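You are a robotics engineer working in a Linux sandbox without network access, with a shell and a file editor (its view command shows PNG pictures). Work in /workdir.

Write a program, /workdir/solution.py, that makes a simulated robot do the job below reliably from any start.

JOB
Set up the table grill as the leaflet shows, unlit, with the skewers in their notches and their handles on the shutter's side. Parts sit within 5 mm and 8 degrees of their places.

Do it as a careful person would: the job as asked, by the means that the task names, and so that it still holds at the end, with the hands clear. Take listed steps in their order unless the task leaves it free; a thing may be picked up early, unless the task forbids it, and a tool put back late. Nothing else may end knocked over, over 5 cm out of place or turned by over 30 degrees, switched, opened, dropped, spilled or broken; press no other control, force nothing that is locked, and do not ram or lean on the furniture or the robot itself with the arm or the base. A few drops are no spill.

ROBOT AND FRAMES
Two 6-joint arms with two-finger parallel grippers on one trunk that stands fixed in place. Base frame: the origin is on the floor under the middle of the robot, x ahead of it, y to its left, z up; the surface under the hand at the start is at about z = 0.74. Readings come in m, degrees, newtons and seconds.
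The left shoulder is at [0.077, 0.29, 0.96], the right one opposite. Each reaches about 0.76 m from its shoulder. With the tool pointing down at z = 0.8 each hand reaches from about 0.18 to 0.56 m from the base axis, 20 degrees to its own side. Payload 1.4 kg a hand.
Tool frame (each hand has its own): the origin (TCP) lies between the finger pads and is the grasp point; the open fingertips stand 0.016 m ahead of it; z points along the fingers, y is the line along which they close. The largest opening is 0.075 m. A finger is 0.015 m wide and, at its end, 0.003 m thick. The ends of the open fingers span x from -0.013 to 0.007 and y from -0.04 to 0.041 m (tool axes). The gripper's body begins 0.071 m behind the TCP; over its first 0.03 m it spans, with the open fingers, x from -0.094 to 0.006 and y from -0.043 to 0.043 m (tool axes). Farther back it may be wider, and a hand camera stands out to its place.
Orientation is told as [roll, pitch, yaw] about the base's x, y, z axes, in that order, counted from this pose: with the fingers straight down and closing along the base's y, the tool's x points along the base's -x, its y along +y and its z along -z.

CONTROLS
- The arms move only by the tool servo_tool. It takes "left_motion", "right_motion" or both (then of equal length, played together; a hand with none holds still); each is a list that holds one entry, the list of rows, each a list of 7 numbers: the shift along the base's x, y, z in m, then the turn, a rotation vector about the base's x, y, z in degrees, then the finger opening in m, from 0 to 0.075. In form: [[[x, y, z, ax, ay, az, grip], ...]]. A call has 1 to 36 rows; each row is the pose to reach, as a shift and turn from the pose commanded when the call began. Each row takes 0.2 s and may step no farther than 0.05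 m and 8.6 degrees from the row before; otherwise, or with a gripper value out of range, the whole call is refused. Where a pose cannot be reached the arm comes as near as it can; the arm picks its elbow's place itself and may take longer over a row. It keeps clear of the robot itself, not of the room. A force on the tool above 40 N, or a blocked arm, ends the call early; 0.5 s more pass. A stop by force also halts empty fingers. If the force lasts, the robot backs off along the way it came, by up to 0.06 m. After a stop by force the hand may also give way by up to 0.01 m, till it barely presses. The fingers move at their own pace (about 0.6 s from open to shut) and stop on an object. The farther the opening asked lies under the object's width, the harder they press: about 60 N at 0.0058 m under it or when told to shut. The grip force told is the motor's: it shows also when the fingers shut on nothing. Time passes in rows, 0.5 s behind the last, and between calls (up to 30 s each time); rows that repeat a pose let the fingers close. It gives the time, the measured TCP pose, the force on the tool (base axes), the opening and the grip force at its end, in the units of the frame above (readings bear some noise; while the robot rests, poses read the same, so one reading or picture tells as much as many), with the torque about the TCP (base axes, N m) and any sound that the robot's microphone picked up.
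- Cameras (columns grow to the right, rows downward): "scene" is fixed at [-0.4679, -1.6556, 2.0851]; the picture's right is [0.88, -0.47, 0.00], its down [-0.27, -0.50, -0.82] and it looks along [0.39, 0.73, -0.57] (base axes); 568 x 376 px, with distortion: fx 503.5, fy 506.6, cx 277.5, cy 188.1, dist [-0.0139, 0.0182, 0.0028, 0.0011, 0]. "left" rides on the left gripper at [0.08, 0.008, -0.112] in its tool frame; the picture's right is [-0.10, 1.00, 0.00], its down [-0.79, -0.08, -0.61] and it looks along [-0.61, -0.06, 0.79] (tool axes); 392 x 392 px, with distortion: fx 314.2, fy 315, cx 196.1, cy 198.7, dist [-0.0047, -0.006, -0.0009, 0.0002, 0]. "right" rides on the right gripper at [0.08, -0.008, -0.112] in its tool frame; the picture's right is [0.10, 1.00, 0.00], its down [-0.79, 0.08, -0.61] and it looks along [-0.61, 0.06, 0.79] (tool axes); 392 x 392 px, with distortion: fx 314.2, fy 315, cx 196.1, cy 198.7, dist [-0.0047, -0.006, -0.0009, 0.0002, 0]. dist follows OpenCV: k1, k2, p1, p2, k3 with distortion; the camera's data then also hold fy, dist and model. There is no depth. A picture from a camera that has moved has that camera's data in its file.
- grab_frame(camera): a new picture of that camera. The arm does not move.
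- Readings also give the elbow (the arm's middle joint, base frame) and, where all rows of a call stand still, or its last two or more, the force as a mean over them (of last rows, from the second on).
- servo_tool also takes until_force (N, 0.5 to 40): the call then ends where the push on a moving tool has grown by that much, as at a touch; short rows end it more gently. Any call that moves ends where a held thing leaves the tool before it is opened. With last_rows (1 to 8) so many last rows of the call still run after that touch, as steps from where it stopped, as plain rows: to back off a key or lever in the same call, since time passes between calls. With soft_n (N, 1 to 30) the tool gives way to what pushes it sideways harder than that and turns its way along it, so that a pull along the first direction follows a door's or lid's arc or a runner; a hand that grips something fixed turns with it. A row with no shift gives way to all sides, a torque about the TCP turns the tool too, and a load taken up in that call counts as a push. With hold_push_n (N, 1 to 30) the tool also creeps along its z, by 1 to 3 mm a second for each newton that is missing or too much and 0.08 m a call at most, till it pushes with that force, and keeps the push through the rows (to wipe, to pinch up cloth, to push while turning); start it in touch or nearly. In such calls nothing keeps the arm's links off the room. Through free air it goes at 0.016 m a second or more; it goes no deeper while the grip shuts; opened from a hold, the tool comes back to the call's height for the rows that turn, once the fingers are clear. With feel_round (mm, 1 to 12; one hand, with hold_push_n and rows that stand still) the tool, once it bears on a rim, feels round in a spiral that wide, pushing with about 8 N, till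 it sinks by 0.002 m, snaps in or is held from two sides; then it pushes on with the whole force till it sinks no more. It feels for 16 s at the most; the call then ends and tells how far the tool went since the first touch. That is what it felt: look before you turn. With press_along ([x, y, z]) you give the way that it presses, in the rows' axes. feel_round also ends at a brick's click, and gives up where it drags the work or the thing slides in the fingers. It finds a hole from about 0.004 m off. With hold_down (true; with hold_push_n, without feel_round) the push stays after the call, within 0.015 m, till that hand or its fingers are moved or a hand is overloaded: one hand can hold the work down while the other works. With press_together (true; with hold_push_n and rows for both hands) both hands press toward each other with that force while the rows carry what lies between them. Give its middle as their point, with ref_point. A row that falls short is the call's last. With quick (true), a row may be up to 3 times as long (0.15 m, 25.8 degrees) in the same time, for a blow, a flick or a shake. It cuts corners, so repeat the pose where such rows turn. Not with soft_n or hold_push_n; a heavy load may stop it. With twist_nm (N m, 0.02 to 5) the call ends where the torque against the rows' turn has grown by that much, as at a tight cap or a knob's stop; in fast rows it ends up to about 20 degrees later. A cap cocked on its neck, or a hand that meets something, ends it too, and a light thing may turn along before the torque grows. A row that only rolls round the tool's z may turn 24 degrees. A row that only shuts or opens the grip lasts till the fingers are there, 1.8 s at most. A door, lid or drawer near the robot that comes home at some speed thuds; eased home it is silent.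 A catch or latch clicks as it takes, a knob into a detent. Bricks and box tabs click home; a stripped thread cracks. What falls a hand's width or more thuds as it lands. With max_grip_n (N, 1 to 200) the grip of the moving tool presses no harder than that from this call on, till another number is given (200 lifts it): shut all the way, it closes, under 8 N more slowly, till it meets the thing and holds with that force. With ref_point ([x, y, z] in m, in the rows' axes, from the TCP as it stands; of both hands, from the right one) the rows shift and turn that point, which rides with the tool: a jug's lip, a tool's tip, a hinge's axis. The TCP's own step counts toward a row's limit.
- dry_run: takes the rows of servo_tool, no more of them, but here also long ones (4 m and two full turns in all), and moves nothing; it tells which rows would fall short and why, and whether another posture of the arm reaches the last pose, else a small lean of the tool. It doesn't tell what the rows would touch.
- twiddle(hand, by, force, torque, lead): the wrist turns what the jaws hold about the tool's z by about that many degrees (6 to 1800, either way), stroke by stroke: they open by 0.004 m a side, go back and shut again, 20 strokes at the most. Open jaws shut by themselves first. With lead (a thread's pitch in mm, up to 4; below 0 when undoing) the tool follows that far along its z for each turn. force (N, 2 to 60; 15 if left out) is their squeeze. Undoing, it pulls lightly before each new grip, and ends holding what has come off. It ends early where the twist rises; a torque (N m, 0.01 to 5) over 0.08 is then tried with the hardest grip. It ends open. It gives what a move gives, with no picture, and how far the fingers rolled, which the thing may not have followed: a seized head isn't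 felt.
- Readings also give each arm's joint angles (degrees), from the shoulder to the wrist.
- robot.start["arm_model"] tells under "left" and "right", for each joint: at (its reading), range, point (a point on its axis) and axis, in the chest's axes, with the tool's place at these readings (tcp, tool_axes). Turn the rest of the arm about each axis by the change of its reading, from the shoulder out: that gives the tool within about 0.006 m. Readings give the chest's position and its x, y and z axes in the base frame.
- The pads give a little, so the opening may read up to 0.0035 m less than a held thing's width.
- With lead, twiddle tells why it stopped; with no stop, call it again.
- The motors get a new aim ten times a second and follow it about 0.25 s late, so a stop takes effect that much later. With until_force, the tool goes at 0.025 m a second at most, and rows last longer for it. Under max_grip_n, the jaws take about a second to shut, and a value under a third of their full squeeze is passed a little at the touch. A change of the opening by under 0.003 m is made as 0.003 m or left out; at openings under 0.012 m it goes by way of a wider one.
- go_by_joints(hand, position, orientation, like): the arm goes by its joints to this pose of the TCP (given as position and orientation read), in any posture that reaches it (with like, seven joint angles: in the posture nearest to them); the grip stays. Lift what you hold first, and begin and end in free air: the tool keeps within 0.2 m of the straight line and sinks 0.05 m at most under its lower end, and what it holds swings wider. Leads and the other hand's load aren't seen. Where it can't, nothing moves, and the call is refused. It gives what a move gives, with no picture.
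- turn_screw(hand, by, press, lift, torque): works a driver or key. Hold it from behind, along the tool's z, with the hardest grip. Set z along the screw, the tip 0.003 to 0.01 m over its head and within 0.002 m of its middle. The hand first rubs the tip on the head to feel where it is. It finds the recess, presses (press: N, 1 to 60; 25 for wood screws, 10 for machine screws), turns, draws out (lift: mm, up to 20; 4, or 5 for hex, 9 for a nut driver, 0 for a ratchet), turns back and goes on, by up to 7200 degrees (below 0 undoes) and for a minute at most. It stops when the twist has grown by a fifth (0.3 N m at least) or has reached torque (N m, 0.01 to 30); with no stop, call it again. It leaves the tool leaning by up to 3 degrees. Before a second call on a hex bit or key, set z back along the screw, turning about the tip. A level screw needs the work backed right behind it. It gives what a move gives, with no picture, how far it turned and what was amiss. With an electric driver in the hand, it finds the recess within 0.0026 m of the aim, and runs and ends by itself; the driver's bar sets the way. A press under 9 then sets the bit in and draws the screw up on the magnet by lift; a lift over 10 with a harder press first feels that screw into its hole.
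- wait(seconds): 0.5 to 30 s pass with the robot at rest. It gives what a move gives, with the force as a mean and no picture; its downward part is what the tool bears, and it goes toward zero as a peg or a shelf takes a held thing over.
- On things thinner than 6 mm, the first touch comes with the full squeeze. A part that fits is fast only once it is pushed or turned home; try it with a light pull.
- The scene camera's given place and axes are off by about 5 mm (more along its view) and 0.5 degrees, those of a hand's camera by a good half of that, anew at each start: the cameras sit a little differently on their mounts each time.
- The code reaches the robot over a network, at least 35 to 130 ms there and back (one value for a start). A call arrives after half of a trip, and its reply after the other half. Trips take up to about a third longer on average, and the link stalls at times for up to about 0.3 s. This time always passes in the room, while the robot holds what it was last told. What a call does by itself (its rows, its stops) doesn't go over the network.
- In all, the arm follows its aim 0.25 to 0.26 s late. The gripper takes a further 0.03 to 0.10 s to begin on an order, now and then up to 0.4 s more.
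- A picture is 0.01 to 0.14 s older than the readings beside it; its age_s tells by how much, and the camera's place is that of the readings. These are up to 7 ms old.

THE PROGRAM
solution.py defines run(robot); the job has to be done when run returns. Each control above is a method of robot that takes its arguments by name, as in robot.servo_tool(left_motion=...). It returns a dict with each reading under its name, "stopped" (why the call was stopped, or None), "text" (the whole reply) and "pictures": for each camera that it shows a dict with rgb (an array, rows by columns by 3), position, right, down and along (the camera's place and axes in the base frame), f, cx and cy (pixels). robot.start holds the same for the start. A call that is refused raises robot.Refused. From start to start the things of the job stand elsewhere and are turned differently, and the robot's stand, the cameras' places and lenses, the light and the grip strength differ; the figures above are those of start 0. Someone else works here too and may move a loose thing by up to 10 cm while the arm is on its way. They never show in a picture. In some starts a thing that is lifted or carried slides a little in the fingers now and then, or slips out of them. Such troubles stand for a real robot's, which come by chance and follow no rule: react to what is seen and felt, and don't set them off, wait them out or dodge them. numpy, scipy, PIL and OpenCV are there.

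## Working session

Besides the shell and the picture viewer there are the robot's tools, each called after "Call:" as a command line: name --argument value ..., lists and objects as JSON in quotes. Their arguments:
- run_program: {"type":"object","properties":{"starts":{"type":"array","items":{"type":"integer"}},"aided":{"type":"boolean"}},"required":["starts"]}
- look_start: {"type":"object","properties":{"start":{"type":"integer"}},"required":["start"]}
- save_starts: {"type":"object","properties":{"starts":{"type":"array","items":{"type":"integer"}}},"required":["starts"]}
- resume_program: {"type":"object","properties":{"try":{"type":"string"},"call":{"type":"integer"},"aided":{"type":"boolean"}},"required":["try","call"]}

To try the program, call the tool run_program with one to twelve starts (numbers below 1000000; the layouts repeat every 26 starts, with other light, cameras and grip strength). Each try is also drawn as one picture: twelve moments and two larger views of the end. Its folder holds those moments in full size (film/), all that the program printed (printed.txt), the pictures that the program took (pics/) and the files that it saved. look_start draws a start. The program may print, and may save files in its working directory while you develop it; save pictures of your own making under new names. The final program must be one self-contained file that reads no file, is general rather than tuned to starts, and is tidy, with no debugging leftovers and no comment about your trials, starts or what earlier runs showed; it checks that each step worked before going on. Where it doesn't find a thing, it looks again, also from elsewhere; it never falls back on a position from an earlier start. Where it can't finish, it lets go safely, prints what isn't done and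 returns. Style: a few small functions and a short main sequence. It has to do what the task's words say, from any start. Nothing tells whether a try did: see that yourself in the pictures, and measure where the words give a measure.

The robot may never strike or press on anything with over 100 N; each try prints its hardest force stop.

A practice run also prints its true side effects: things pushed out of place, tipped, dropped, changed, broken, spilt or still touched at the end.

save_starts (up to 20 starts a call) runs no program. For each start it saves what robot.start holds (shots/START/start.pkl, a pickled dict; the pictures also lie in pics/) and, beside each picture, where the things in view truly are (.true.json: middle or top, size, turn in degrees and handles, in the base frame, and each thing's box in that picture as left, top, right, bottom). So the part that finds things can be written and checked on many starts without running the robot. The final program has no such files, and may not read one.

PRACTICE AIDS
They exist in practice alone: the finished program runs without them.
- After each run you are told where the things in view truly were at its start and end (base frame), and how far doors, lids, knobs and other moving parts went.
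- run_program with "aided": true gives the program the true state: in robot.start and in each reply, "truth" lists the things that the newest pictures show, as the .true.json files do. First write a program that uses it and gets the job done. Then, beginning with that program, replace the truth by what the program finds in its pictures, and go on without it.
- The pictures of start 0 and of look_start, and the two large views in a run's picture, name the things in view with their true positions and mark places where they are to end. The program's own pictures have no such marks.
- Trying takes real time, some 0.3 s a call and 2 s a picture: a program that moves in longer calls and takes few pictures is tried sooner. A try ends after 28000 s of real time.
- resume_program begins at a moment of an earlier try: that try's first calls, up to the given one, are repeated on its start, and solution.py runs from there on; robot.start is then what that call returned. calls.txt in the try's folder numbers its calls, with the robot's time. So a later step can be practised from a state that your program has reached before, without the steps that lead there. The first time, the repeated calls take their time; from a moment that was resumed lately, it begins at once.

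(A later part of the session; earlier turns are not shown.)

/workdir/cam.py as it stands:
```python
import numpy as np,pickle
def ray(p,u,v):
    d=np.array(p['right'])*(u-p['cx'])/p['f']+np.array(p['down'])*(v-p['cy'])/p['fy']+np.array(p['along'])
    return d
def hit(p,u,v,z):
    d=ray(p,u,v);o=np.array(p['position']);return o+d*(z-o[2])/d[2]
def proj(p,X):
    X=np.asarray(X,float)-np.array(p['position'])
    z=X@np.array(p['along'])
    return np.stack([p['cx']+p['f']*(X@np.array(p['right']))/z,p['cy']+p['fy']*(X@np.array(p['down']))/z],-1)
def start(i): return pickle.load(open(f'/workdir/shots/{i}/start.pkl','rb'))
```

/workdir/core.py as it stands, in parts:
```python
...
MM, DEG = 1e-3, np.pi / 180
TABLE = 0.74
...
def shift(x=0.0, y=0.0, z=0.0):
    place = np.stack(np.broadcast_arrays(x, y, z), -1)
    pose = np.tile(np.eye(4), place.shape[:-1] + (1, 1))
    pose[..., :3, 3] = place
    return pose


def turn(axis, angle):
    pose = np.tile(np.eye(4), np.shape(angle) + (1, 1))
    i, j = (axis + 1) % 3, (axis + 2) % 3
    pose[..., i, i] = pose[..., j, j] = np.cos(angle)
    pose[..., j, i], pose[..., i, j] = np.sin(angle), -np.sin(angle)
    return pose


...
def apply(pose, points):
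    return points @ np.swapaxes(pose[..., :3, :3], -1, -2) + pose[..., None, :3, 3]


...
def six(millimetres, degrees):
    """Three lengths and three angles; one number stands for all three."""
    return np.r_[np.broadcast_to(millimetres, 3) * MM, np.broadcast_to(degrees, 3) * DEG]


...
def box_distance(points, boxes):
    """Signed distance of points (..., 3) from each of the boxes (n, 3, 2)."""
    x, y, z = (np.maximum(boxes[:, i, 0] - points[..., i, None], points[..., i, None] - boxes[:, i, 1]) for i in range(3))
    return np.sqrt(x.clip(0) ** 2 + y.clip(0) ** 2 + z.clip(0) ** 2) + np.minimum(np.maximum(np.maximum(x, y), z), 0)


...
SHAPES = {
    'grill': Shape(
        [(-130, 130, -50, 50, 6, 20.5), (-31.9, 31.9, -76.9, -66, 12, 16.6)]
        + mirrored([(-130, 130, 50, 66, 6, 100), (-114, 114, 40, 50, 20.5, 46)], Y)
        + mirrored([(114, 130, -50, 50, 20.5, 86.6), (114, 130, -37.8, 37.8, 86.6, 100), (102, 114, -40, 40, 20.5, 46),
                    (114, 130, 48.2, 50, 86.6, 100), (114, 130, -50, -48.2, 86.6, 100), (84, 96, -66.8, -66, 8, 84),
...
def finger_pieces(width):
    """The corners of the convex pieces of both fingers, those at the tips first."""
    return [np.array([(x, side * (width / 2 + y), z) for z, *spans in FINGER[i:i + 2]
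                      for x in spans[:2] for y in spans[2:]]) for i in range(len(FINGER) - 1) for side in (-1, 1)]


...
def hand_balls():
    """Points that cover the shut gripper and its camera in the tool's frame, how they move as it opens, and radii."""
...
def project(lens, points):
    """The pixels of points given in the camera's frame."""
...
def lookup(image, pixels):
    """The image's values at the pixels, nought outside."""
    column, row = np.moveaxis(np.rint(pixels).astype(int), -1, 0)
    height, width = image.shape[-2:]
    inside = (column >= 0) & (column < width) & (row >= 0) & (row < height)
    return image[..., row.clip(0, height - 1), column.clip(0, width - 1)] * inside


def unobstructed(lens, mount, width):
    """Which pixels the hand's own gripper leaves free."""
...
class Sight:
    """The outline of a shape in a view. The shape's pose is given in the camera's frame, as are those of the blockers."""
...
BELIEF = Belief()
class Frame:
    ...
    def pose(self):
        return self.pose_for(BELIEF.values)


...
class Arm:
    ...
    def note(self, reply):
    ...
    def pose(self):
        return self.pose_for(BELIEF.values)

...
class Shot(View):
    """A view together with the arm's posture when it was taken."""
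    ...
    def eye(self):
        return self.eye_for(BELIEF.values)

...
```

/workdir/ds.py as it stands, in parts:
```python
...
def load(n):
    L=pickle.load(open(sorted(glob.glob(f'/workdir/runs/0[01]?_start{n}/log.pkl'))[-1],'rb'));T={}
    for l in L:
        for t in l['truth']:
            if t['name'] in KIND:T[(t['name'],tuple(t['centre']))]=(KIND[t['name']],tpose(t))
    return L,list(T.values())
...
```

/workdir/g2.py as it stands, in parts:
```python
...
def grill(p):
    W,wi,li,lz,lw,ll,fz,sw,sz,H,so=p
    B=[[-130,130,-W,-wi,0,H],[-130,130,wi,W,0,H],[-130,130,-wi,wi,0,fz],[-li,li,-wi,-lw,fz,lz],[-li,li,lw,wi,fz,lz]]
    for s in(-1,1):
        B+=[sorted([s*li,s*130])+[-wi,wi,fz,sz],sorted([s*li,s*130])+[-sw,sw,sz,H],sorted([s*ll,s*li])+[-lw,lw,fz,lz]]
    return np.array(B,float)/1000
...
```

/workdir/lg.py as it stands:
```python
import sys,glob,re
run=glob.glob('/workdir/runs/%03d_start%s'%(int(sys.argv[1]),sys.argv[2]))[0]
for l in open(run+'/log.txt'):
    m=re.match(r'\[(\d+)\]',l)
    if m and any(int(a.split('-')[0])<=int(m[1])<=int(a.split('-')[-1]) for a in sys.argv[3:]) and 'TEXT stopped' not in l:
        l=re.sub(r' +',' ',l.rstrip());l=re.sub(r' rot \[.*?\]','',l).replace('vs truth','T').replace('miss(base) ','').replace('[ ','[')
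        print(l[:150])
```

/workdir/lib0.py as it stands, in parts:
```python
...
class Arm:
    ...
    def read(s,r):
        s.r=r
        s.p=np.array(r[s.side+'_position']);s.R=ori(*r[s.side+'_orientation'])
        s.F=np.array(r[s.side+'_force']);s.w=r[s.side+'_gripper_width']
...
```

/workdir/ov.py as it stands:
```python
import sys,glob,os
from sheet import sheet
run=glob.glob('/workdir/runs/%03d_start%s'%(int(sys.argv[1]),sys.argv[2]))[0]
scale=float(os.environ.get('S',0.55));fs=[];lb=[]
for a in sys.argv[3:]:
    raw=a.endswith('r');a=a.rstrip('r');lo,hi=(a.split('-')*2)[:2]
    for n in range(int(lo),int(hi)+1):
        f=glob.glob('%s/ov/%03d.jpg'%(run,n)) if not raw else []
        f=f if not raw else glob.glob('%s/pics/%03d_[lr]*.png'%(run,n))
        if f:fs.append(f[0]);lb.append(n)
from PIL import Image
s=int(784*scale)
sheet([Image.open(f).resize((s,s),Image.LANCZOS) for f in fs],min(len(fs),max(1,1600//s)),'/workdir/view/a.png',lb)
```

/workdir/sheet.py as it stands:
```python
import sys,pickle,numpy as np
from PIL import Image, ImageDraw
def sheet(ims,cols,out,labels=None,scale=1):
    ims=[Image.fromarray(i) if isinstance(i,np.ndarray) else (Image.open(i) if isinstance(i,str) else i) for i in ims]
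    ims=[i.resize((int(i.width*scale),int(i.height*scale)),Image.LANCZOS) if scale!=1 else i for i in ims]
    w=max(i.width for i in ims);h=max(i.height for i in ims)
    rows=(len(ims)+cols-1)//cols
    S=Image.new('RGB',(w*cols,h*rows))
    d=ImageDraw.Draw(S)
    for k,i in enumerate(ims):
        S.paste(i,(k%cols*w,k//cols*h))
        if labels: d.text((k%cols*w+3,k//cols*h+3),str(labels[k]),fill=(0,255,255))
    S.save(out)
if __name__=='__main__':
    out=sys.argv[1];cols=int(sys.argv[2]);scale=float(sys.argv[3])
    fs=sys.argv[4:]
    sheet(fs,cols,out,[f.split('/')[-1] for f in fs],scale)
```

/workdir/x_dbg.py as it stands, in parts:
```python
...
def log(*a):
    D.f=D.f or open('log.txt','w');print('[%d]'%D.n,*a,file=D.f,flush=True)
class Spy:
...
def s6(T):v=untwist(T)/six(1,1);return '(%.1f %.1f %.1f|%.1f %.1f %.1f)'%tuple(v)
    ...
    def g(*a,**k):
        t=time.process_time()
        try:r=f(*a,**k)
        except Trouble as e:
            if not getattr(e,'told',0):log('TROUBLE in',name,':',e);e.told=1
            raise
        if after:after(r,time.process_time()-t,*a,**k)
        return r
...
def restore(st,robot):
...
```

```bash
cd /workdir; for s in 0 6; do grep -E "inspect|before rel|FAILED" runs/018_start$s/log.txt | sed 's/  */ /g' | cut -c1-150; done
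```

```text
[52] before release TRUE [ 1. -4.3 18.9] yaw 0 tilt 15
[57] inspect shutter 0.86 (-1.9 -0.7 -0.1|-0.6 -0.2 -0.9)
[57] inspected shutter 0.86/0.90 err [-0.2 -0.4 0. ] tilt 0 TRUE [-0. 0.7 -0.1] yaw -1 tilt 0
[79] before release TRUE [0. 2.5 2.5] yaw 0 tilt 1
[84] inspect pan 0.79 (-0.2 -1.5 -0.3|0.2 0.1 0.0)
[84] inspected pan 0.79/0.80/0.86 err [-0.5 -1. 0.2] tilt 0 TRUE [ 0. 2.5 -0.5] yaw 0 tilt 0
[107] before release TRUE [-0. -0.5 3. ] yaw 0 tilt 0
[112] inspect grate 0.92 (0.7 -1.6 -0.0|-0.2 -0.2 -0.1)
[112] inspected grate 0.92 err [-1. -1. -0.1] tilt 0 TRUE [-0. -0.5 0. ] yaw 0 tilt 0
[135] before release TRUE [2. 0.5 1. ] yaw 0 tilt 1
[140] inspect grate 0.84 (0.3 1.0 0.1|0.1 -0.1 -0.1)
[140] inspected grate 0.84/0.85/0.84 err [-0.7 0.1 0.1] tilt 0 TRUE [2. 0.5 0. ] yaw 0 tilt 0
[159] before release TRUE [1. 0. 1.2] yaw 0 tilt 4
[164] inspect charcoal 0.88 (2.0 0.2 0.0|-0.9 0.2 0.1)
[164] inspected charcoal 0.88/0.95 err [ 1. -0. -0.2] tilt 0 TRUE [1. 0. 0.2] yaw 0 tilt 0
[183] before release TRUE [2. 2. 8.2] yaw 1 tilt 4
[188] inspect charcoal 0.91 (-2.9 0.0 -0.0|-1.9 -0.0 2.0)
[188] inspected charcoal 0.91/0.93 err [ 0.6 -0.6 -0.2] tilt 0 TRUE [2. 0. 0.2] yaw 2 tilt 0
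[206] before release TRUE [ 127. -158. -47.8] yaw -58 tilt 1
[228] before release TRUE [-1. 0. 3.2] yaw 0 tilt 2
[233] inspect charcoal 0.95 (-1.9 3.3 -0.0|-4.1 0.1 0.2)
[235] inspect charcoal 0.95 (-1.8 3.4 -0.0|-3.1 0.4 0.3)
[237] inspect charcoal 0.93 (-1.6 3.1 0.1|-4.7 0.3 0.2)
[237] inspected charcoal 0.93 err [-1.4 1. -0.1] tilt 0 TRUE [-0. 3. 0.2] yaw 1 tilt 0
[237] FAILED no way to handle the charcoal
[268] FAILED no way to handle the charcoal
[296] FAILED no way to handle the charcoal
[330] FAILED no way to handle the charcoal
[361] FAILED no way to handle the charcoal
[53] before release TRUE [ 1. -4.3 18.9] yaw 0 tilt 15
[58] inspect shutter 0.81 (-0.5 -2.3 -0.1|-0.5 -0.1 -0.0)
[58] inspected shutter 0.81/0.89/0.90 err [0.8 0.5 0. ] tilt 0 TRUE [-0. -1.3 -0.1] yaw 0 tilt 0
[89] before release TRUE [-1. -1.5 3.5] yaw 1 tilt 1
[94] inspect pan 0.87 (-0.9 -1.8 -0.4|0.1 0.1 0.5)
[94] inspected pan 0.87/0.95 err [-0.4 3.2 0.1] tilt 0 TRUE [-1. -1.5 -0.5] yaw 1 tilt 0
[116] before release TRUE [-1. 0.5 2. ] yaw 0 tilt 1
[121] inspect grate 0.88 (0.8 -0.7 0.0|0.0 -0.1 0.2)
[121] inspected grate 0.88/0.89 err [-0.7 -0.2 0. ] tilt 0 TRUE [-1. 0.5 0. ] yaw 0 tilt 0
[143] before release TRUE [3. 1.5 3. ] yaw 0 tilt 1
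[148] inspect grate 0.93 (1.7 0.6 -0.0|-0.2 -0.0 -0.0)
[148] inspected grate 0.93 err [-0.7 -1. -0. ] tilt 0 TRUE [3. 1.5 0. ] yaw 0 tilt 0
[152] FAILED the charcoal is not where it was
[204] before release TRUE [1. 0. 4.2] yaw 0 tilt 11
[209] inspect charcoal 0.90 (2.2 -0.8 0.0|-1.3 0.1 -0.9)
[209] inspected charcoal 0.90/0.91 err [ 0.8 -0.7 -0.2] tilt 0 TRUE [1. 0. 0.2] yaw 0 tilt 0
[228] before release TRUE [0. 1. 4.2] yaw 0 tilt 5
[233] inspect charcoal 0.96 (0.2 -0.5 0.0|-0.7 -0.2 1.4)
[233] inspected charcoal 0.96 err [ 0.4 -0.8 -0.1] tilt 0 TRUE [-1. 1. 0.2] yaw 2 tilt 0
[252] before release TRUE [-1. -1. 4.2] yaw 0 tilt 11
[257] inspect charcoal 0.83 (2.3 5.2 -0.1|0.4 -0.2 2.4)
[259] inspect charcoal 0.92 (0.9 1.6 -0.0|-0.2 0.1 -0.4)
[259] inspected charcoal 0.92 err [-0.1 0.1 -0.3] tilt 0 TRUE [-1. -2. 0.2] yaw 0 tilt 0
[267] FAILED the fingers did not get round the charcoal
[303] FAILED the fingers did not get round the charcoal
[351] before release TRUE [1. 0. 5.2] yaw 0 tilt 2
[356] inspect charcoal 0.99 (1.4 -0.5 -0.0|1.1 0.3 -0.2)
[356] inspected charcoal 0.99 err [-2.3 -0.3 -0.2] tilt 0 TRUE [1. 1. 0.2] yaw 0 tilt 0
[388] before release TRUE [0. 0.5 2.4] yaw 0 tilt 1
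[393] inspect rail 0.97 (0.0 0.9 -0.1|2.0 -0.2 -0.2)
[393] inspected rail 0.76/0.77/0.97 err [-0.1 1. -0.5] tilt 0 TRUE [ 0. -0.5 0.4] yaw 0 tilt 0
[413] before release TRUE [1. 0.5 3.4] yaw 0 tilt 1
[418] inspect rail 0.87 (1.6 -0.3 0.3|-3.3 -0.1 -0.0)
[418] inspected rail 0.87/0.86 err [ 0.4 -0.4 -0.1] tilt 0 TRUE [1. 0.5 0.4] yaw 0 tilt 0
[436] before release TRUE [ 0. -2.5 -0.1] yaw 0 tilt 1
[441] inspect chicken 0.79 (-1.1 0.7 0.2|3.7 0.2 0.0)
[441] inspected chicken 0.79/0.79/0.81 err [-0.4 1.1 0.4] tilt 0 TRUE [ 0. -2.5 -0.1] yaw 0 tilt 0
[459] before release TRUE [ 0. -0.5 1.9] yaw 0 tilt 2
[464] inspect leek 0.79 (0.3 0.4 -0.1|3.8 -0.1 -0.0)
[464] inspected leek 0.79/0.79/0.78 err [0.4 0.6 0.1] tilt 0 TRUE [ 0. -0.5 -0.1] yaw 0 tilt 0
[482] before release TRUE [ 0. -0.5 -0.1] yaw 0 tilt 2
[487] inspect chicken 0.77 (0.1 0.1 0.7|-0.8 -0.2 0.3)
[487] inspected chicken 0.77/0.83/0.84 err [-0.2 0.5 0.8] tilt 0 TRUE [ 0. -0.5 -0.1] yaw 0 tilt 0
[494] FAILED the fingers did not get round the leek
[530] FAILED the fingers did not get round the leek
```

```bash
cd /workdir; python lg.py 18 0 207-237; echo; python lg.py 18 6 149-152 260-267 298-303 488-494
```

```text
[207] grip 35.1 -> 34.7
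[208] move [0.6 -0.1 -1.3] F [1.1 -0.1 -0.9]
[209] grip 75.0 -> 74.7
[209] PLACED charcoal (-0.0 -0.2 0.0|-0.0 -0.0 180.0) False
[209] CHECKPOINT 9 cpu 71 wall 547
[209] cheapest 3.4 4.9s
[209] cheapest 3.4 0.0s
[210] grip 45.0 -> 45.0
[212] go l [-59.4 64.5 41.3 74.8 -0. -102.3] miss [0. -0.6 1.2 -0.9 0.1 0.3] 0.3s
[213] loc l charcoal 0.95 65 moved (-1.6 -0.4 -0.4|-0.0 0.1 -0.6) T [0.1 -0.8 0.4] tilt 0
[214] move [-0.5 0.5 0.3] F [-1. 4.7 0.1]
[215] loc l charcoal 0.97 62 moved (-0.7 0.2 -0.2|-0.0 0.0 0.1) T [0.4 -1.4 0.4] tilt 0
[216] move [-0.1 -0.2 0.4] F [0.2 -0.2 1.1]
[217] move [-0.6 -0.6 -0.2] F [-1.7 3.7 0. ]
[218] grip 0.0 -> 23.6
[219] move [-0.3 0.5 -4.2] F [2.5 -4.3 -1.2]
[219] cheapest 2.7 0.1s
[220] go l [-34.8 51.1 54.4 75. 0.4 53.6] miss [-0. -0.3 -0.1 0.4 0.1 -0.2] 0.8s
[221] loc l charcoal 0.96 35 moved (-0.3 0.1 -0.1|0.3 2.0 -0.6) T [0.2 -0.3 -1.3] tilt 0
[221] loc l grill 0.98 204 moved (-0.8 -0.1 0.2|0.0 0.0 0.1) T [1.2 -4.5 0. ]
[221] cheapest 2.8 0.1s
[221] release (0.0 -0.0 4.0|-0.0 -0.0 0.0) opening 29
[222] go l [-34.8 48.7 58.8 72.5 1.7 53.8] miss [0. 0.5 -0.6 0.4 -0.3 0.1] 0.2s
[223] move [0.7 -0.8 2.5] F [0.4 1.2 1.1]
[224] loc l charcoal 0.90*/0.93 35 moved (-0.0 -0.0 0.1|-0.1 -0.2 -0.1) T [0.7 -1.4 -2. ] tilt 2
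[224] loc l grill 0.98 163 moved (0.1 -0.5 -0.4|-0.0 -0.0 -0.0) T [1.1 -4.5 0. ]
[225] move [1.2 -0.3 0.6] F [0.4 0.5 0.7]
[226] move [0.1 0.5 -0.7] F [-2.4 0.9 -0.1]
[227] move [0. -0.1 -1.5] F [2.3 -2.5 -0.1]
[228] loc l charcoal 0.97 35 moved (-0.0 -0.1 0.1|-0.2 0.2 -0.2) T [1.2 -1.2 -0.6] tilt 2
[228] loc l grill 0.97 113 moved (0.2 -0.1 0.3|0.1 0.1 -0.0) T [1.1 -4.6 0. ]
[228] bottom charcoal [-0.2 -1. -1.8] top -1.7
[228] before release TRUE [-1. 0. 3.2] yaw 0 tilt 2
[229] grip 29.1 -> 28.8
[230] move [0.1 0.3 -3. ] F [0.9 0.3 -0.6]
[231] grip 75.0 -> 75.0
[232] go l [-28.9 57.6 42.8 74.8 1.6 -3.4] miss [-0.1 -0.1 -0.1 0.2 -0. 0.2] 0.1s
[233] loc l grill 0.92 320 moved (-0.8 0.5 -0.6|-0.0 -0.0 0.1) T [0.1 -4.5 0. ]
[233] inspect charcoal 0.95 (-1.9 3.3 -0.0|-4.1 0.1 0.2)
[234] go l [-30.4 49.1 57.3 82.7 -6.3 -81.9] miss [-0. -0.2 0.7 -0.6 0. -0.1] 0.1s
[235] loc l grill 0.92 352 moved (-0.5 -1.4 0.3|-0.1 0.2 -0.2) T [0. -4.5 0. ]
[235] inspect charcoal 0.95 (-1.8 3.4 -0.0|-3.1 0.4 0.3)
[236] go l [-26.5 28.4 71.6 69.4 11.3 -34.4] miss [-0. 0.2 -0.2 0.3 -0.3 -0.5] 0.2s
[237] loc l grill 0.93 781 moved (1.3 1.5 0.7|0.1 -0.2 0.1) T [-0.1 -4.6 0. ]
[237] inspect charcoal 0.93 (-1.6 3.1 0.1|-4.7 0.3 0.2)
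[237] inspected charcoal 0.93 err [-1.4 1. -0.1] tilt 0 TRUE [-0. 3. 0.2] yaw 1 tilt 0
[237] PLACED charcoal (-1.6 2.9 0.1|-4.7 0.3 0.3) False
[237] CHECKPOINT 9 cpu 81 wall 615
[237] cheapest inf 6.2s
[237] TROUBLE in cheapest : no way to handle the charcoal
[237] FAILED no way to handle the charcoal

[149] grip 41.0 -> 41.5
[151] go l [-67.4 38.7 90.3 54. 2.2 14.9] miss [-0.2 -0.3 0. 0.3 -0.3 -0.9] 0.2s
[152] loc l charcoal 0.83*/0.87 60 moved (8.8 -17.1 0.2|-0.0 -0.1 -4.0) T [88.6 -172.1 1.2] tilt 0
[152] FAILED the charcoal is not where it was
[260] grip 41.0 -> 40.8
[262] go r [3.5 -0.7 145.8 23. -0.5 -2.9] miss [-0.4 -0.1 0.6 -0.2 0.1 -0. ] 0.3s
[263] loc r charcoal 1.00 59 moved (2.4 3.8 -0.0|0.0 0.1 -4.7) T [1. 1.5 0.9] tilt 0
[264] move [0.4 1.4 0.9] F [0.8 -0.8 0. ]
[265] loc r charcoal 0.92*/0.97 57 moved (-1.0 -0.5 0.7|-0.0 -0.2 -0.7) T [1.4 0.6 1. ] tilt 0
[266] move [0.8 0.4 0.9] F [-0.7 -0.3 1.1]
[267] move [-1.6 0.4 6.1] F [-0.1 0.6 4.8]
[267] FAILED the fingers did not get round the charcoal
[298] go r [5.4 -0.5 145.7 23. 1.6 4.9] miss [0.1 -0.6 0.2 0.3 -0.1 -0. ] 0.2s
[299] loc r charcoal 1.00 58 moved (2.0 -2.2 0.1|-0.0 -0.0 0.7) T [1.2 1.2 0.5] tilt 0
[300] move [-0.1 -1.8 -1.5] F [-1.7 0.6 1. ]
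[301] loc r charcoal 0.92 57 moved (-0.8 -0.8 0.5|-0.0 -0.2 -0.4) T [1.9 0.4 0.6] tilt 0
[302] move [0.4 0.7 1.5] F [0.2 -0.2 1.6]
[303] move [-1.5 0.7 7.3] F [2.5 0.3 8.3]
[303] FAILED the fingers did not get round the charcoal
[488] grip 36.0 -> 37.6
[489] go l [-6.7 62.8 46. 66.2 5.2 110.4] miss [-0. -0.3 -0.1 0.2 -0.3 -0.2] 0.7s
[490] loc l leek 0.85*/0.83 209 moved (0.5 0.8 0.5|0.0 -0.0 -3.6) T [-0.2 1.6 1. ] tilt 0
[491] move [-0.1 -0.4 0.1] F [-1. 0.3 0.9]
[492] loc l leek 0.83*/0.82 208 moved (1.0 0.0 0.9|0.1 -0.0 -0.1) T [0.5 1.1 1.2] tilt 0
[493] move [-1.9 -0.2 5.8] F [-0.5 3.7 12.5]
[494] move [-4.3 -1.8 7.9] F [-0.1 6.5 28.2]
[494] FAILED the fingers did not get round the leek
```

```bash
cd /workdir; S=0.5 python ov.py 18 6 152 262-266 300-302 490-493
```

```text
(no output)
```

View /workdir/view/a.png

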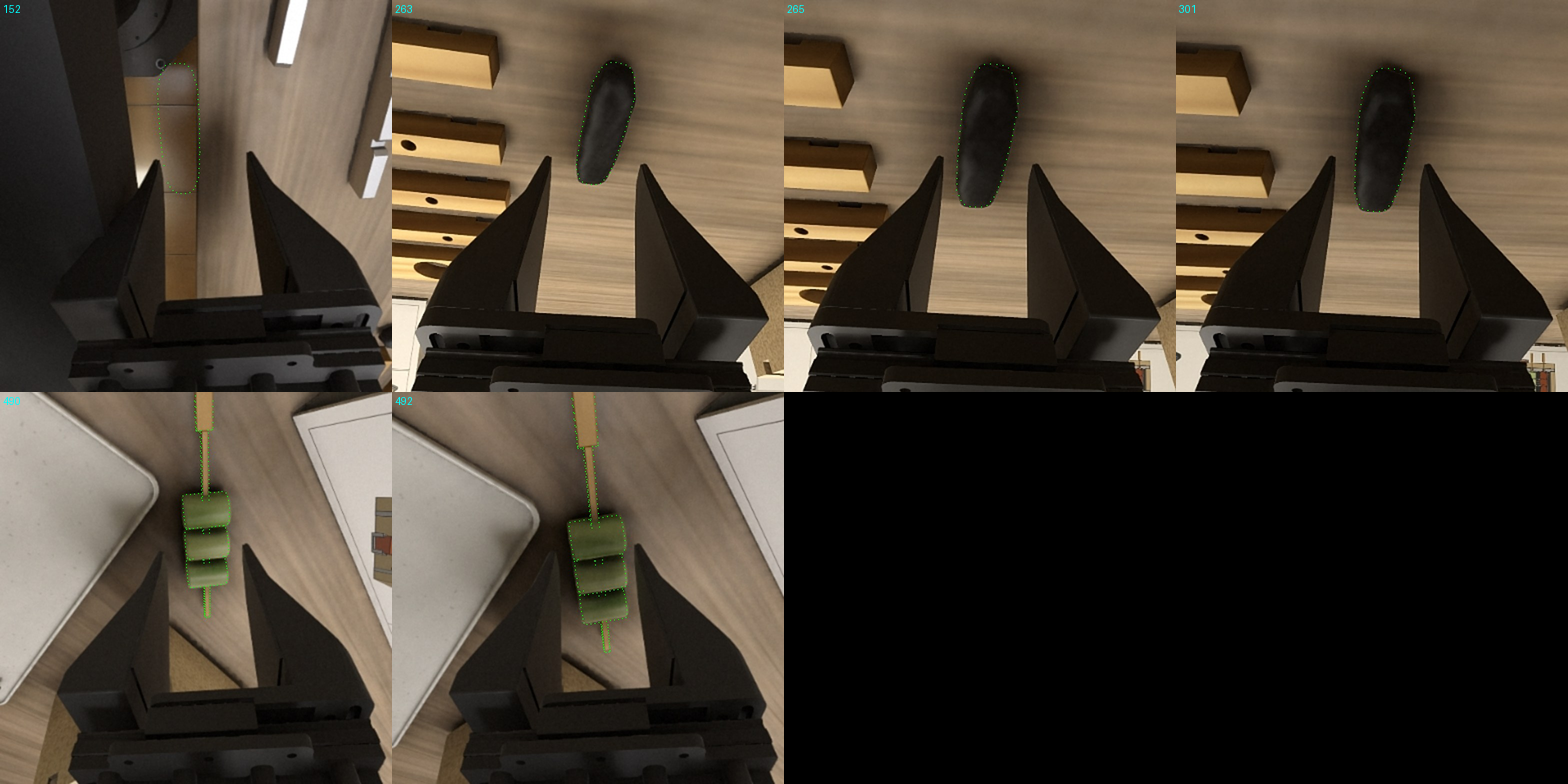

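```bash
cd /workdir; cat > rp.py <<'E'
# helpers to look at a run's recorded shots offline
import pickle,json,glob,sys,re,os
exec(open('/workdir/core.py').read())
_cwd=os.getcwd();os.makedirs('/tmp/fake',exist_ok=True);os.chdir('/tmp/fake')
exec(open('/workdir/x_dbg.py').read())
from cam import start
from sheet import sheet
class Dummy:
    def __init__(s):os.chdir('/workdir');s.start=start(0);os.chdir('/tmp/fake')
def rdir(r,s):return glob.glob('/workdir/runs/%03d_start%s'%(int(r),s))[0]
def calls(run):
    """call number -> (args, last reply with readings, picture file, truth)"""
    rec=pickle.load(open(run+'/rec.pkl','rb'));pics=sorted(glob.glob(run+'/pics/*.json'),key=lambda f:int(f.split('/')[-1].split('_')[0]))[3:];p=0;out={};last=None
    for n,(a,r) in enumerate(rec,1):
        f=None
        if 'camera' in a:f=pics[p];p+=1
        else:last=r
        out[n]=(a,last,f,r.get('truth'))
    return out
def picture(f):
    j=json.load(open(f));j['rgb']=np.array(Image.open(f[:-4]+'png').convert('RGB'));return j
def bench_at(run,n):
    n=max(k for k in (int(f.split('/')[-1][:-4]) for f in glob.glob(run+'/ck/*.pkl')) if k<=n)
    BELIEF.__init__();return restore(pickle.load(open(run+'/ck/%d.pkl'%n,'rb')),Dummy())
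E
cat > /tmp/chk.py <<'E'
import sys;sys.path.insert(0,'/workdir')
from rp import *
run=rdir(18,6);C=calls(run);ims=[]
np.set_printoptions(precision=1)
for n in (264,266,267,491,493,494):
    a,r,_,_=C[n];s='right' if n<400 else 'left';print(n,np.array(a[s+'_motion'][0])[:,:3][-1]*1000,len(a[s+'_motion'][0]),np.array(r[s+'_position'])*1000,r[s+'_joint angles'],r[s+'_wrist_torque'])
for n in (38,265,492):
    b=bench_at(run,n);a,r,f,_=C[n];arm=b.arms['right' in f];arm.note(r);p=picture(f);mount=inv(arm.pose)@arm.camera.pose
    print(n,BELIEF.values[arm.camera.slots]/six(1,1))
    im=Image.fromarray(p['rgb']).resize((1568,1568),Image.BICUBIC);d=ImageDraw.Draw(im)
    for piece in finger_pieces(arm.width)[:2]:
        for u,v in project(p,apply(inv(mount),piece))*4+1.5:d.ellipse((u-2,v-2,u+2,v+2),fill=(0,255,0))
    ims.append(im.crop((500,500,1100,1000)))
sheet(ims,3,'/workdir/view/a.png',[1,2,3])
E
python /tmp/chk.py
```

```text
264 [ 13.4   6.5 -32. ] 5 [ 283.5 -281.7  780.7] [4.8, 8.6, 0.0, 146.2, 13.4, 90.8, 2.4] [0.01, 0.05, -0.01]
266 [  2.7  -1.9 -16.7] 4 [ 286.9 -283.1  765. ] [4.3, 12.9, 0.0, 146.6, 8.6, 91.0, 3.2] [-0.01, 0.01, 0.02]
267 [ 1.2 -0.5 -8.6] 3 [ 286.6 -283.2  762.5] [4.3, 13.5, 0.0, 146.6, 8.1, 91.0, 3.3] [-0.03, 0.68, 0.0]
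491 [  6.6  -4.8 -37.7] 5 [607.5 258.5 782.7] [6.8, 66.7, 0.0, 46.3, 62.5, 84.4, -114.1] [-0.01, -0.03, 0.05]
493 [  2.7  -2.2 -15.9] 4 [607.1 256.6 772.6] [6.9, 67.9, 0.0, 46.2, 61.8, 84.0, -114.1] [-0.93, 0.85, -0.31]
494 [  2.9  -0.4 -13.9] 3 [605.6 254.3 767. ] [6.6, 69.0, 0.0, 45.0, 62.6, 82.3, -114.3] [-2.05, 1.88, -0.67]
38 [-2.9  0.7 -1.6 -0.1 -0.4  0. ]
265 [-2.8 -1.4  3.9  0.3  0.   0. ]
492 [-3.4  0.5 -2.3 -0.2 -0.1 -0.1]
```

View /workdir/view/a.png

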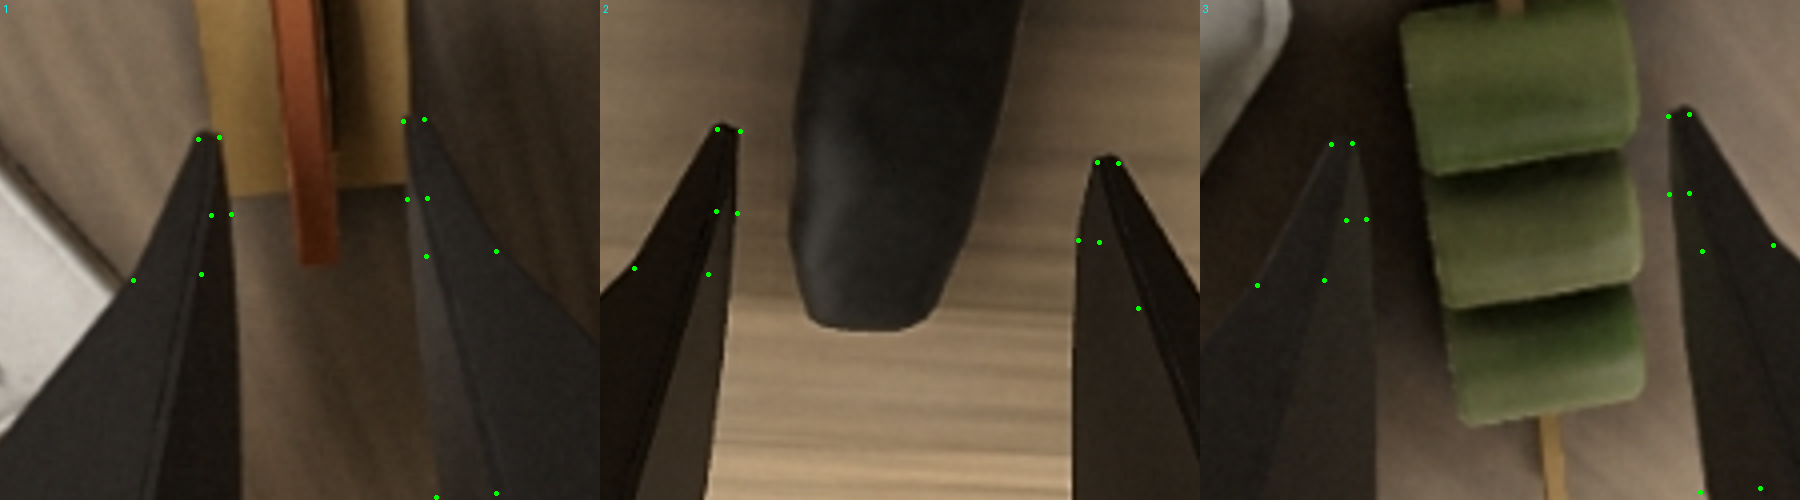

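```bash
cd /workdir; cat > /tmp/chk.py <<'E'
import sys;sys.path.insert(0,'/workdir')
from rp import *
run=rdir(18,6);C=calls(run)
for n,side in ((266,1),(267,1),(303,1),(493,0),(494,0)):
    b=bench_at(run,n);a,r,f,_=C[n];arm=b.arms[side];arm.note(r)
    pts,spr,rad=hand_balls();P=apply(arm.pose,pts+spr*arm.width)
    print(n,'foot',BELIEF.values[arm.foot.slots]/six(1,1),'tool-reading',s6(inv(arm.reading)@arm.pose))
    for name,(S,p) in [('trunk',(SHAPES['trunk'],np.eye(4))),('trunk/foot',(SHAPES['trunk'],arm.foot.pose@inv(arm.foot.base))),('grill',(SHAPES['grill'],b.grill.pose))]+[(t.kind,(t.shape,t.pose)) for t in b.things if t.kind=='rail']:
        d=box_distance(apply(inv(p),P),S.solids).min(-1)-rad
        if d.min()<.03:print('   ',name,'%.1f'%(d.min()*1000),pts[d.argmin()]*1000,P[d.argmin()]*1000)
E
python /tmp/chk.py; python - <<'E'
from PIL import Image
from sheet import sheet
import glob
fs=sorted(glob.glob('/workdir/runs/018_start6/film/*.png'))
sheet([Image.open(f).crop((160,20,440,300)).resize((560,560),Image.LANCZOS) for f in (fs[1],fs[7],fs[11])],3,'/workdir/view/a.png',[1,2,3])
E
```

```text
266 foot [ 1.6  0.2  4.2 -0.1 -0.2  0.1] tool-reading (-18.1 3.4 -2.2|0.3 -3.2 3.2)
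    trunk 15.4 [  87.    0. -122.] [ 188.4 -275.1  866. ]
    trunk/foot 13.5 [  87.    0. -122.] [ 188.4 -275.1  866. ]
267 foot [ 1.6  0.2  4.2 -0.1 -0.2  0.1] tool-reading (-18.1 3.4 -2.2|0.3 -3.2 3.2)
    trunk 15.3 [  87.    0. -122.] [ 188.3 -275.2  863.7]
    trunk/foot 13.4 [  87.    0. -122.] [ 188.3 -275.2  863.7]
303 foot [ 1.6  0.2  3.6 -0.2 -0.3  0.1] tool-reading (-17.1 3.3 -2.0|0.3 -3.1 3.2)
    trunk 14.2 [  87.    0. -122.] [ 187.2 -275.3  863.6]
    trunk/foot 12.0 [  87.    0. -122.] [ 187.2 -275.3  863.6]
493 foot [ 2.1  0.7  3.1  0.1 -0.  -0.1] tool-reading (8.8 13.8 -5.3|-1.5 3.0 2.8)
    grill 0.2 [-94.   -1.5 -61. ] [547.4 195.8 837.2]
    rail 9.3 [-86. -36. -79.] [537.  212.6 852.8]
494 foot [ 2.1  0.7  3.1  0.1 -0.  -0.1] tool-reading (8.7 13.8 -5.2|-1.5 3.0 2.9)
    grill -0.3 [-94.   -1.5 -61. ] [546.9 195.3 834.1]
    rail 8.3 [-86. -36. -79.] [536.7 212.5 849.4]
```

View /workdir/view/a.png

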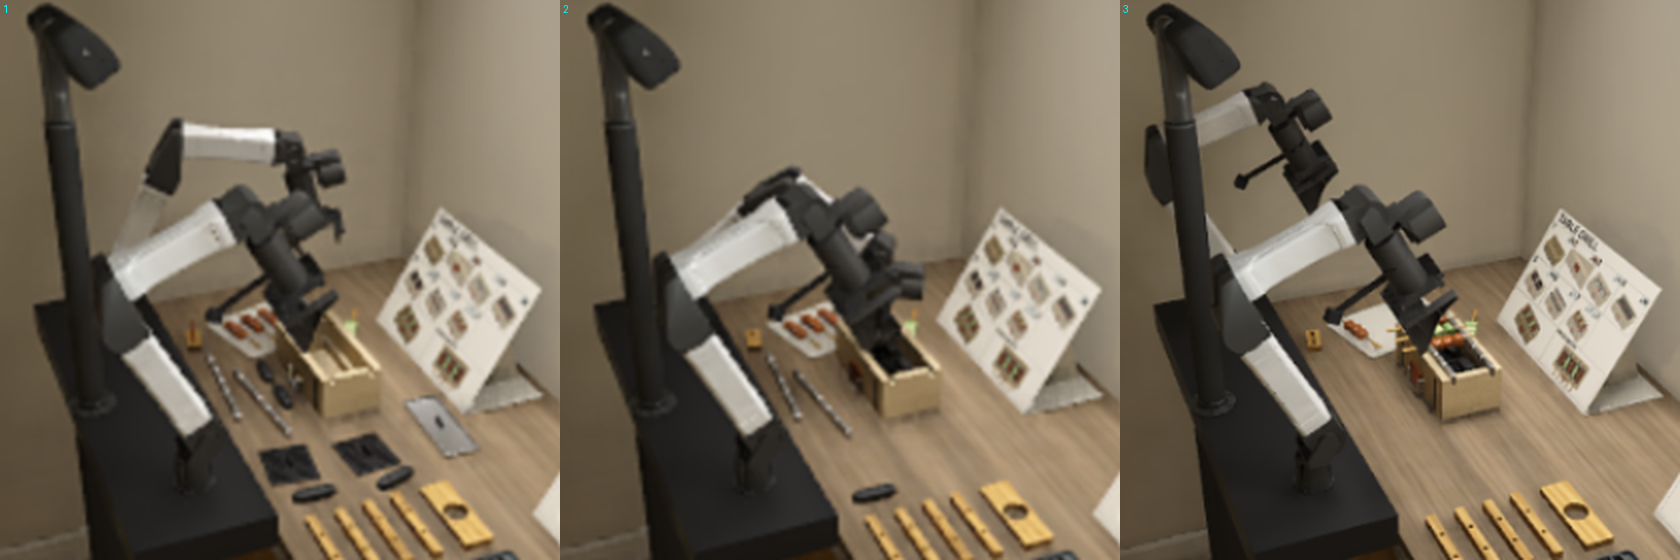

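```bash
cd /workdir; grep "loc . grill" runs/018_start6/log.txt | awk 'NR%25==0' | sed 's/.*truth//' | tr '\n' ' '; cat > /tmp/chk.py <<'E'
import sys;sys.path.insert(0,'/workdir')
from rp import *
ims=[];lb=[]
for st in (6,0):
  run=rdir(18,st);C=calls(run);L=[]
  for n,(a,r,f,_) in C.items():
    if f and 'scene' not in f and n>10:
        b=bench_at(run,max(n,40));arm=b.arms['right' in f];arm.note(r);p=picture(f)
        s=Shot(arm,p,unobstructed(p,inv(arm.pose)@arm.camera.pose,arm.width))
        S=SHAPES['trunk'];g=Sight(s,S,inv(s.eye),[]);L.append((len(g.points),n,p,project(p,apply(g.pose,g.points))))
  for k,n,p,px in sorted(L,key=lambda l:-l[0])[:4]:
        im=Image.fromarray((255*(p['rgb']/255.)**.55).astype(np.uint8));d=ImageDraw.Draw(im)
        for u,v in px[::2]:d.point((u,v),fill=(0,255,0))
        ims.append(im);lb.append(n)
sheet(ims,4,'/workdir/view/a.png',lb)
E
python /tmp/chk.py
```

```text
 [12.5  3.6  0.1]  [15.2  5.6  0.1]  [14.4  5.7 -0.1] 
```

View /workdir/view/a.png

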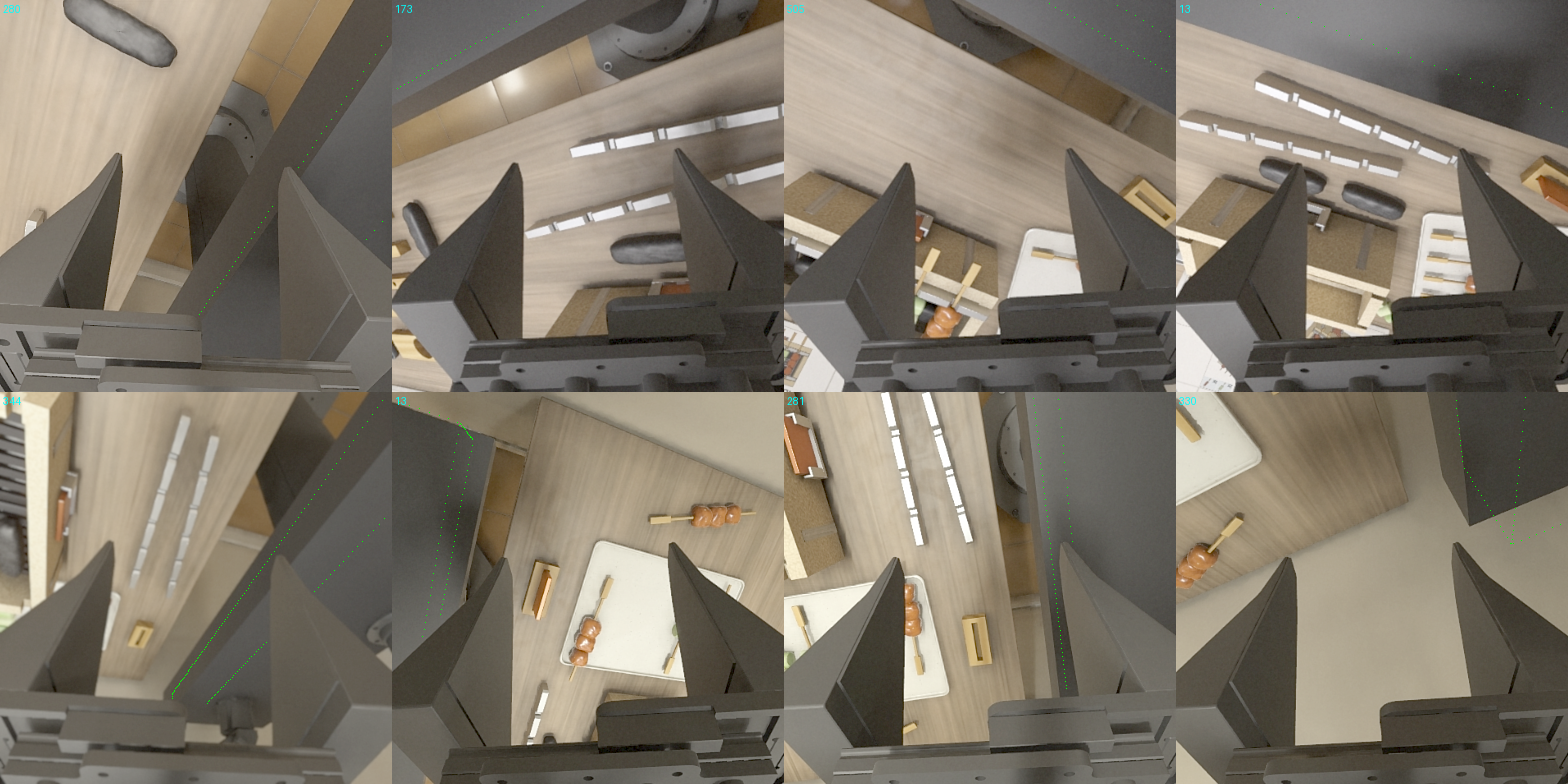

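```bash
cd /workdir; cat > /tmp/chk.py <<'E'
import sys;sys.path.insert(0,'/workdir')
from rp import *
xs,zs=np.arange(.11,.22,.002),np.arange(.76,.93,.002);tot=np.zeros((len(xs),len(zs)));ends=[]
for st,G in ((6,(.461+.00545,.062)),(0,(.46+.00545,.013))):
  run=rdir(18,st);C=calls(run)
  for n,(a,r,f,_) in C.items():
    if f and 'scene' not in f and n>10:
        b=bench_at(run,max(n,40));arm=b.arms['right' in f];arm.note(r);p=picture(f)
        s=Shot(arm,p,unobstructed(p,inv(arm.pose)@arm.camera.pose,arm.width))
        if len(Sight(s,SHAPES['trunk'],inv(s.eye),[]).points)<40:continue
        eye=shift(*G,TABLE)@turn(Z,-90*DEG)@inv(b.grill.pose)@s.eye
        x,z,y=np.meshgrid(xs,zs,np.arange(-.42,.42,.006),indexing='ij');L=apply(inv(eye),np.stack([x,y,z],-1))
        px=project(p,L);ok=lookup(s.free,px)&(L[...,2]>.03)
        t=cv2.GaussianBlur(np.log(s.tones.sum(-1)+1),(0,0),1.2);g=np.hypot(cv2.Sobel(t,cv2.CV_32F,1,0),cv2.Sobel(t,cv2.CV_32F,0,1)).clip(0,.15)
        v=(lookup(g,px)*ok).sum(-1)/(ok.sum(-1)+5);tot+=v
for i,j in sorted(np.argwhere(tot==maximum_filter(tot,7)).tolist(),key=lambda ij:-tot[tuple(ij)])[:5]:print('%.3f %.3f %.2f'%(xs[i],zs[j],tot[i,j]))
E
python /tmp/chk.py
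```

```text
0.162 0.858 1.76
0.162 0.794 1.73
0.196 0.776 1.60
0.176 0.824 1.58
0.194 0.760 1.52
```

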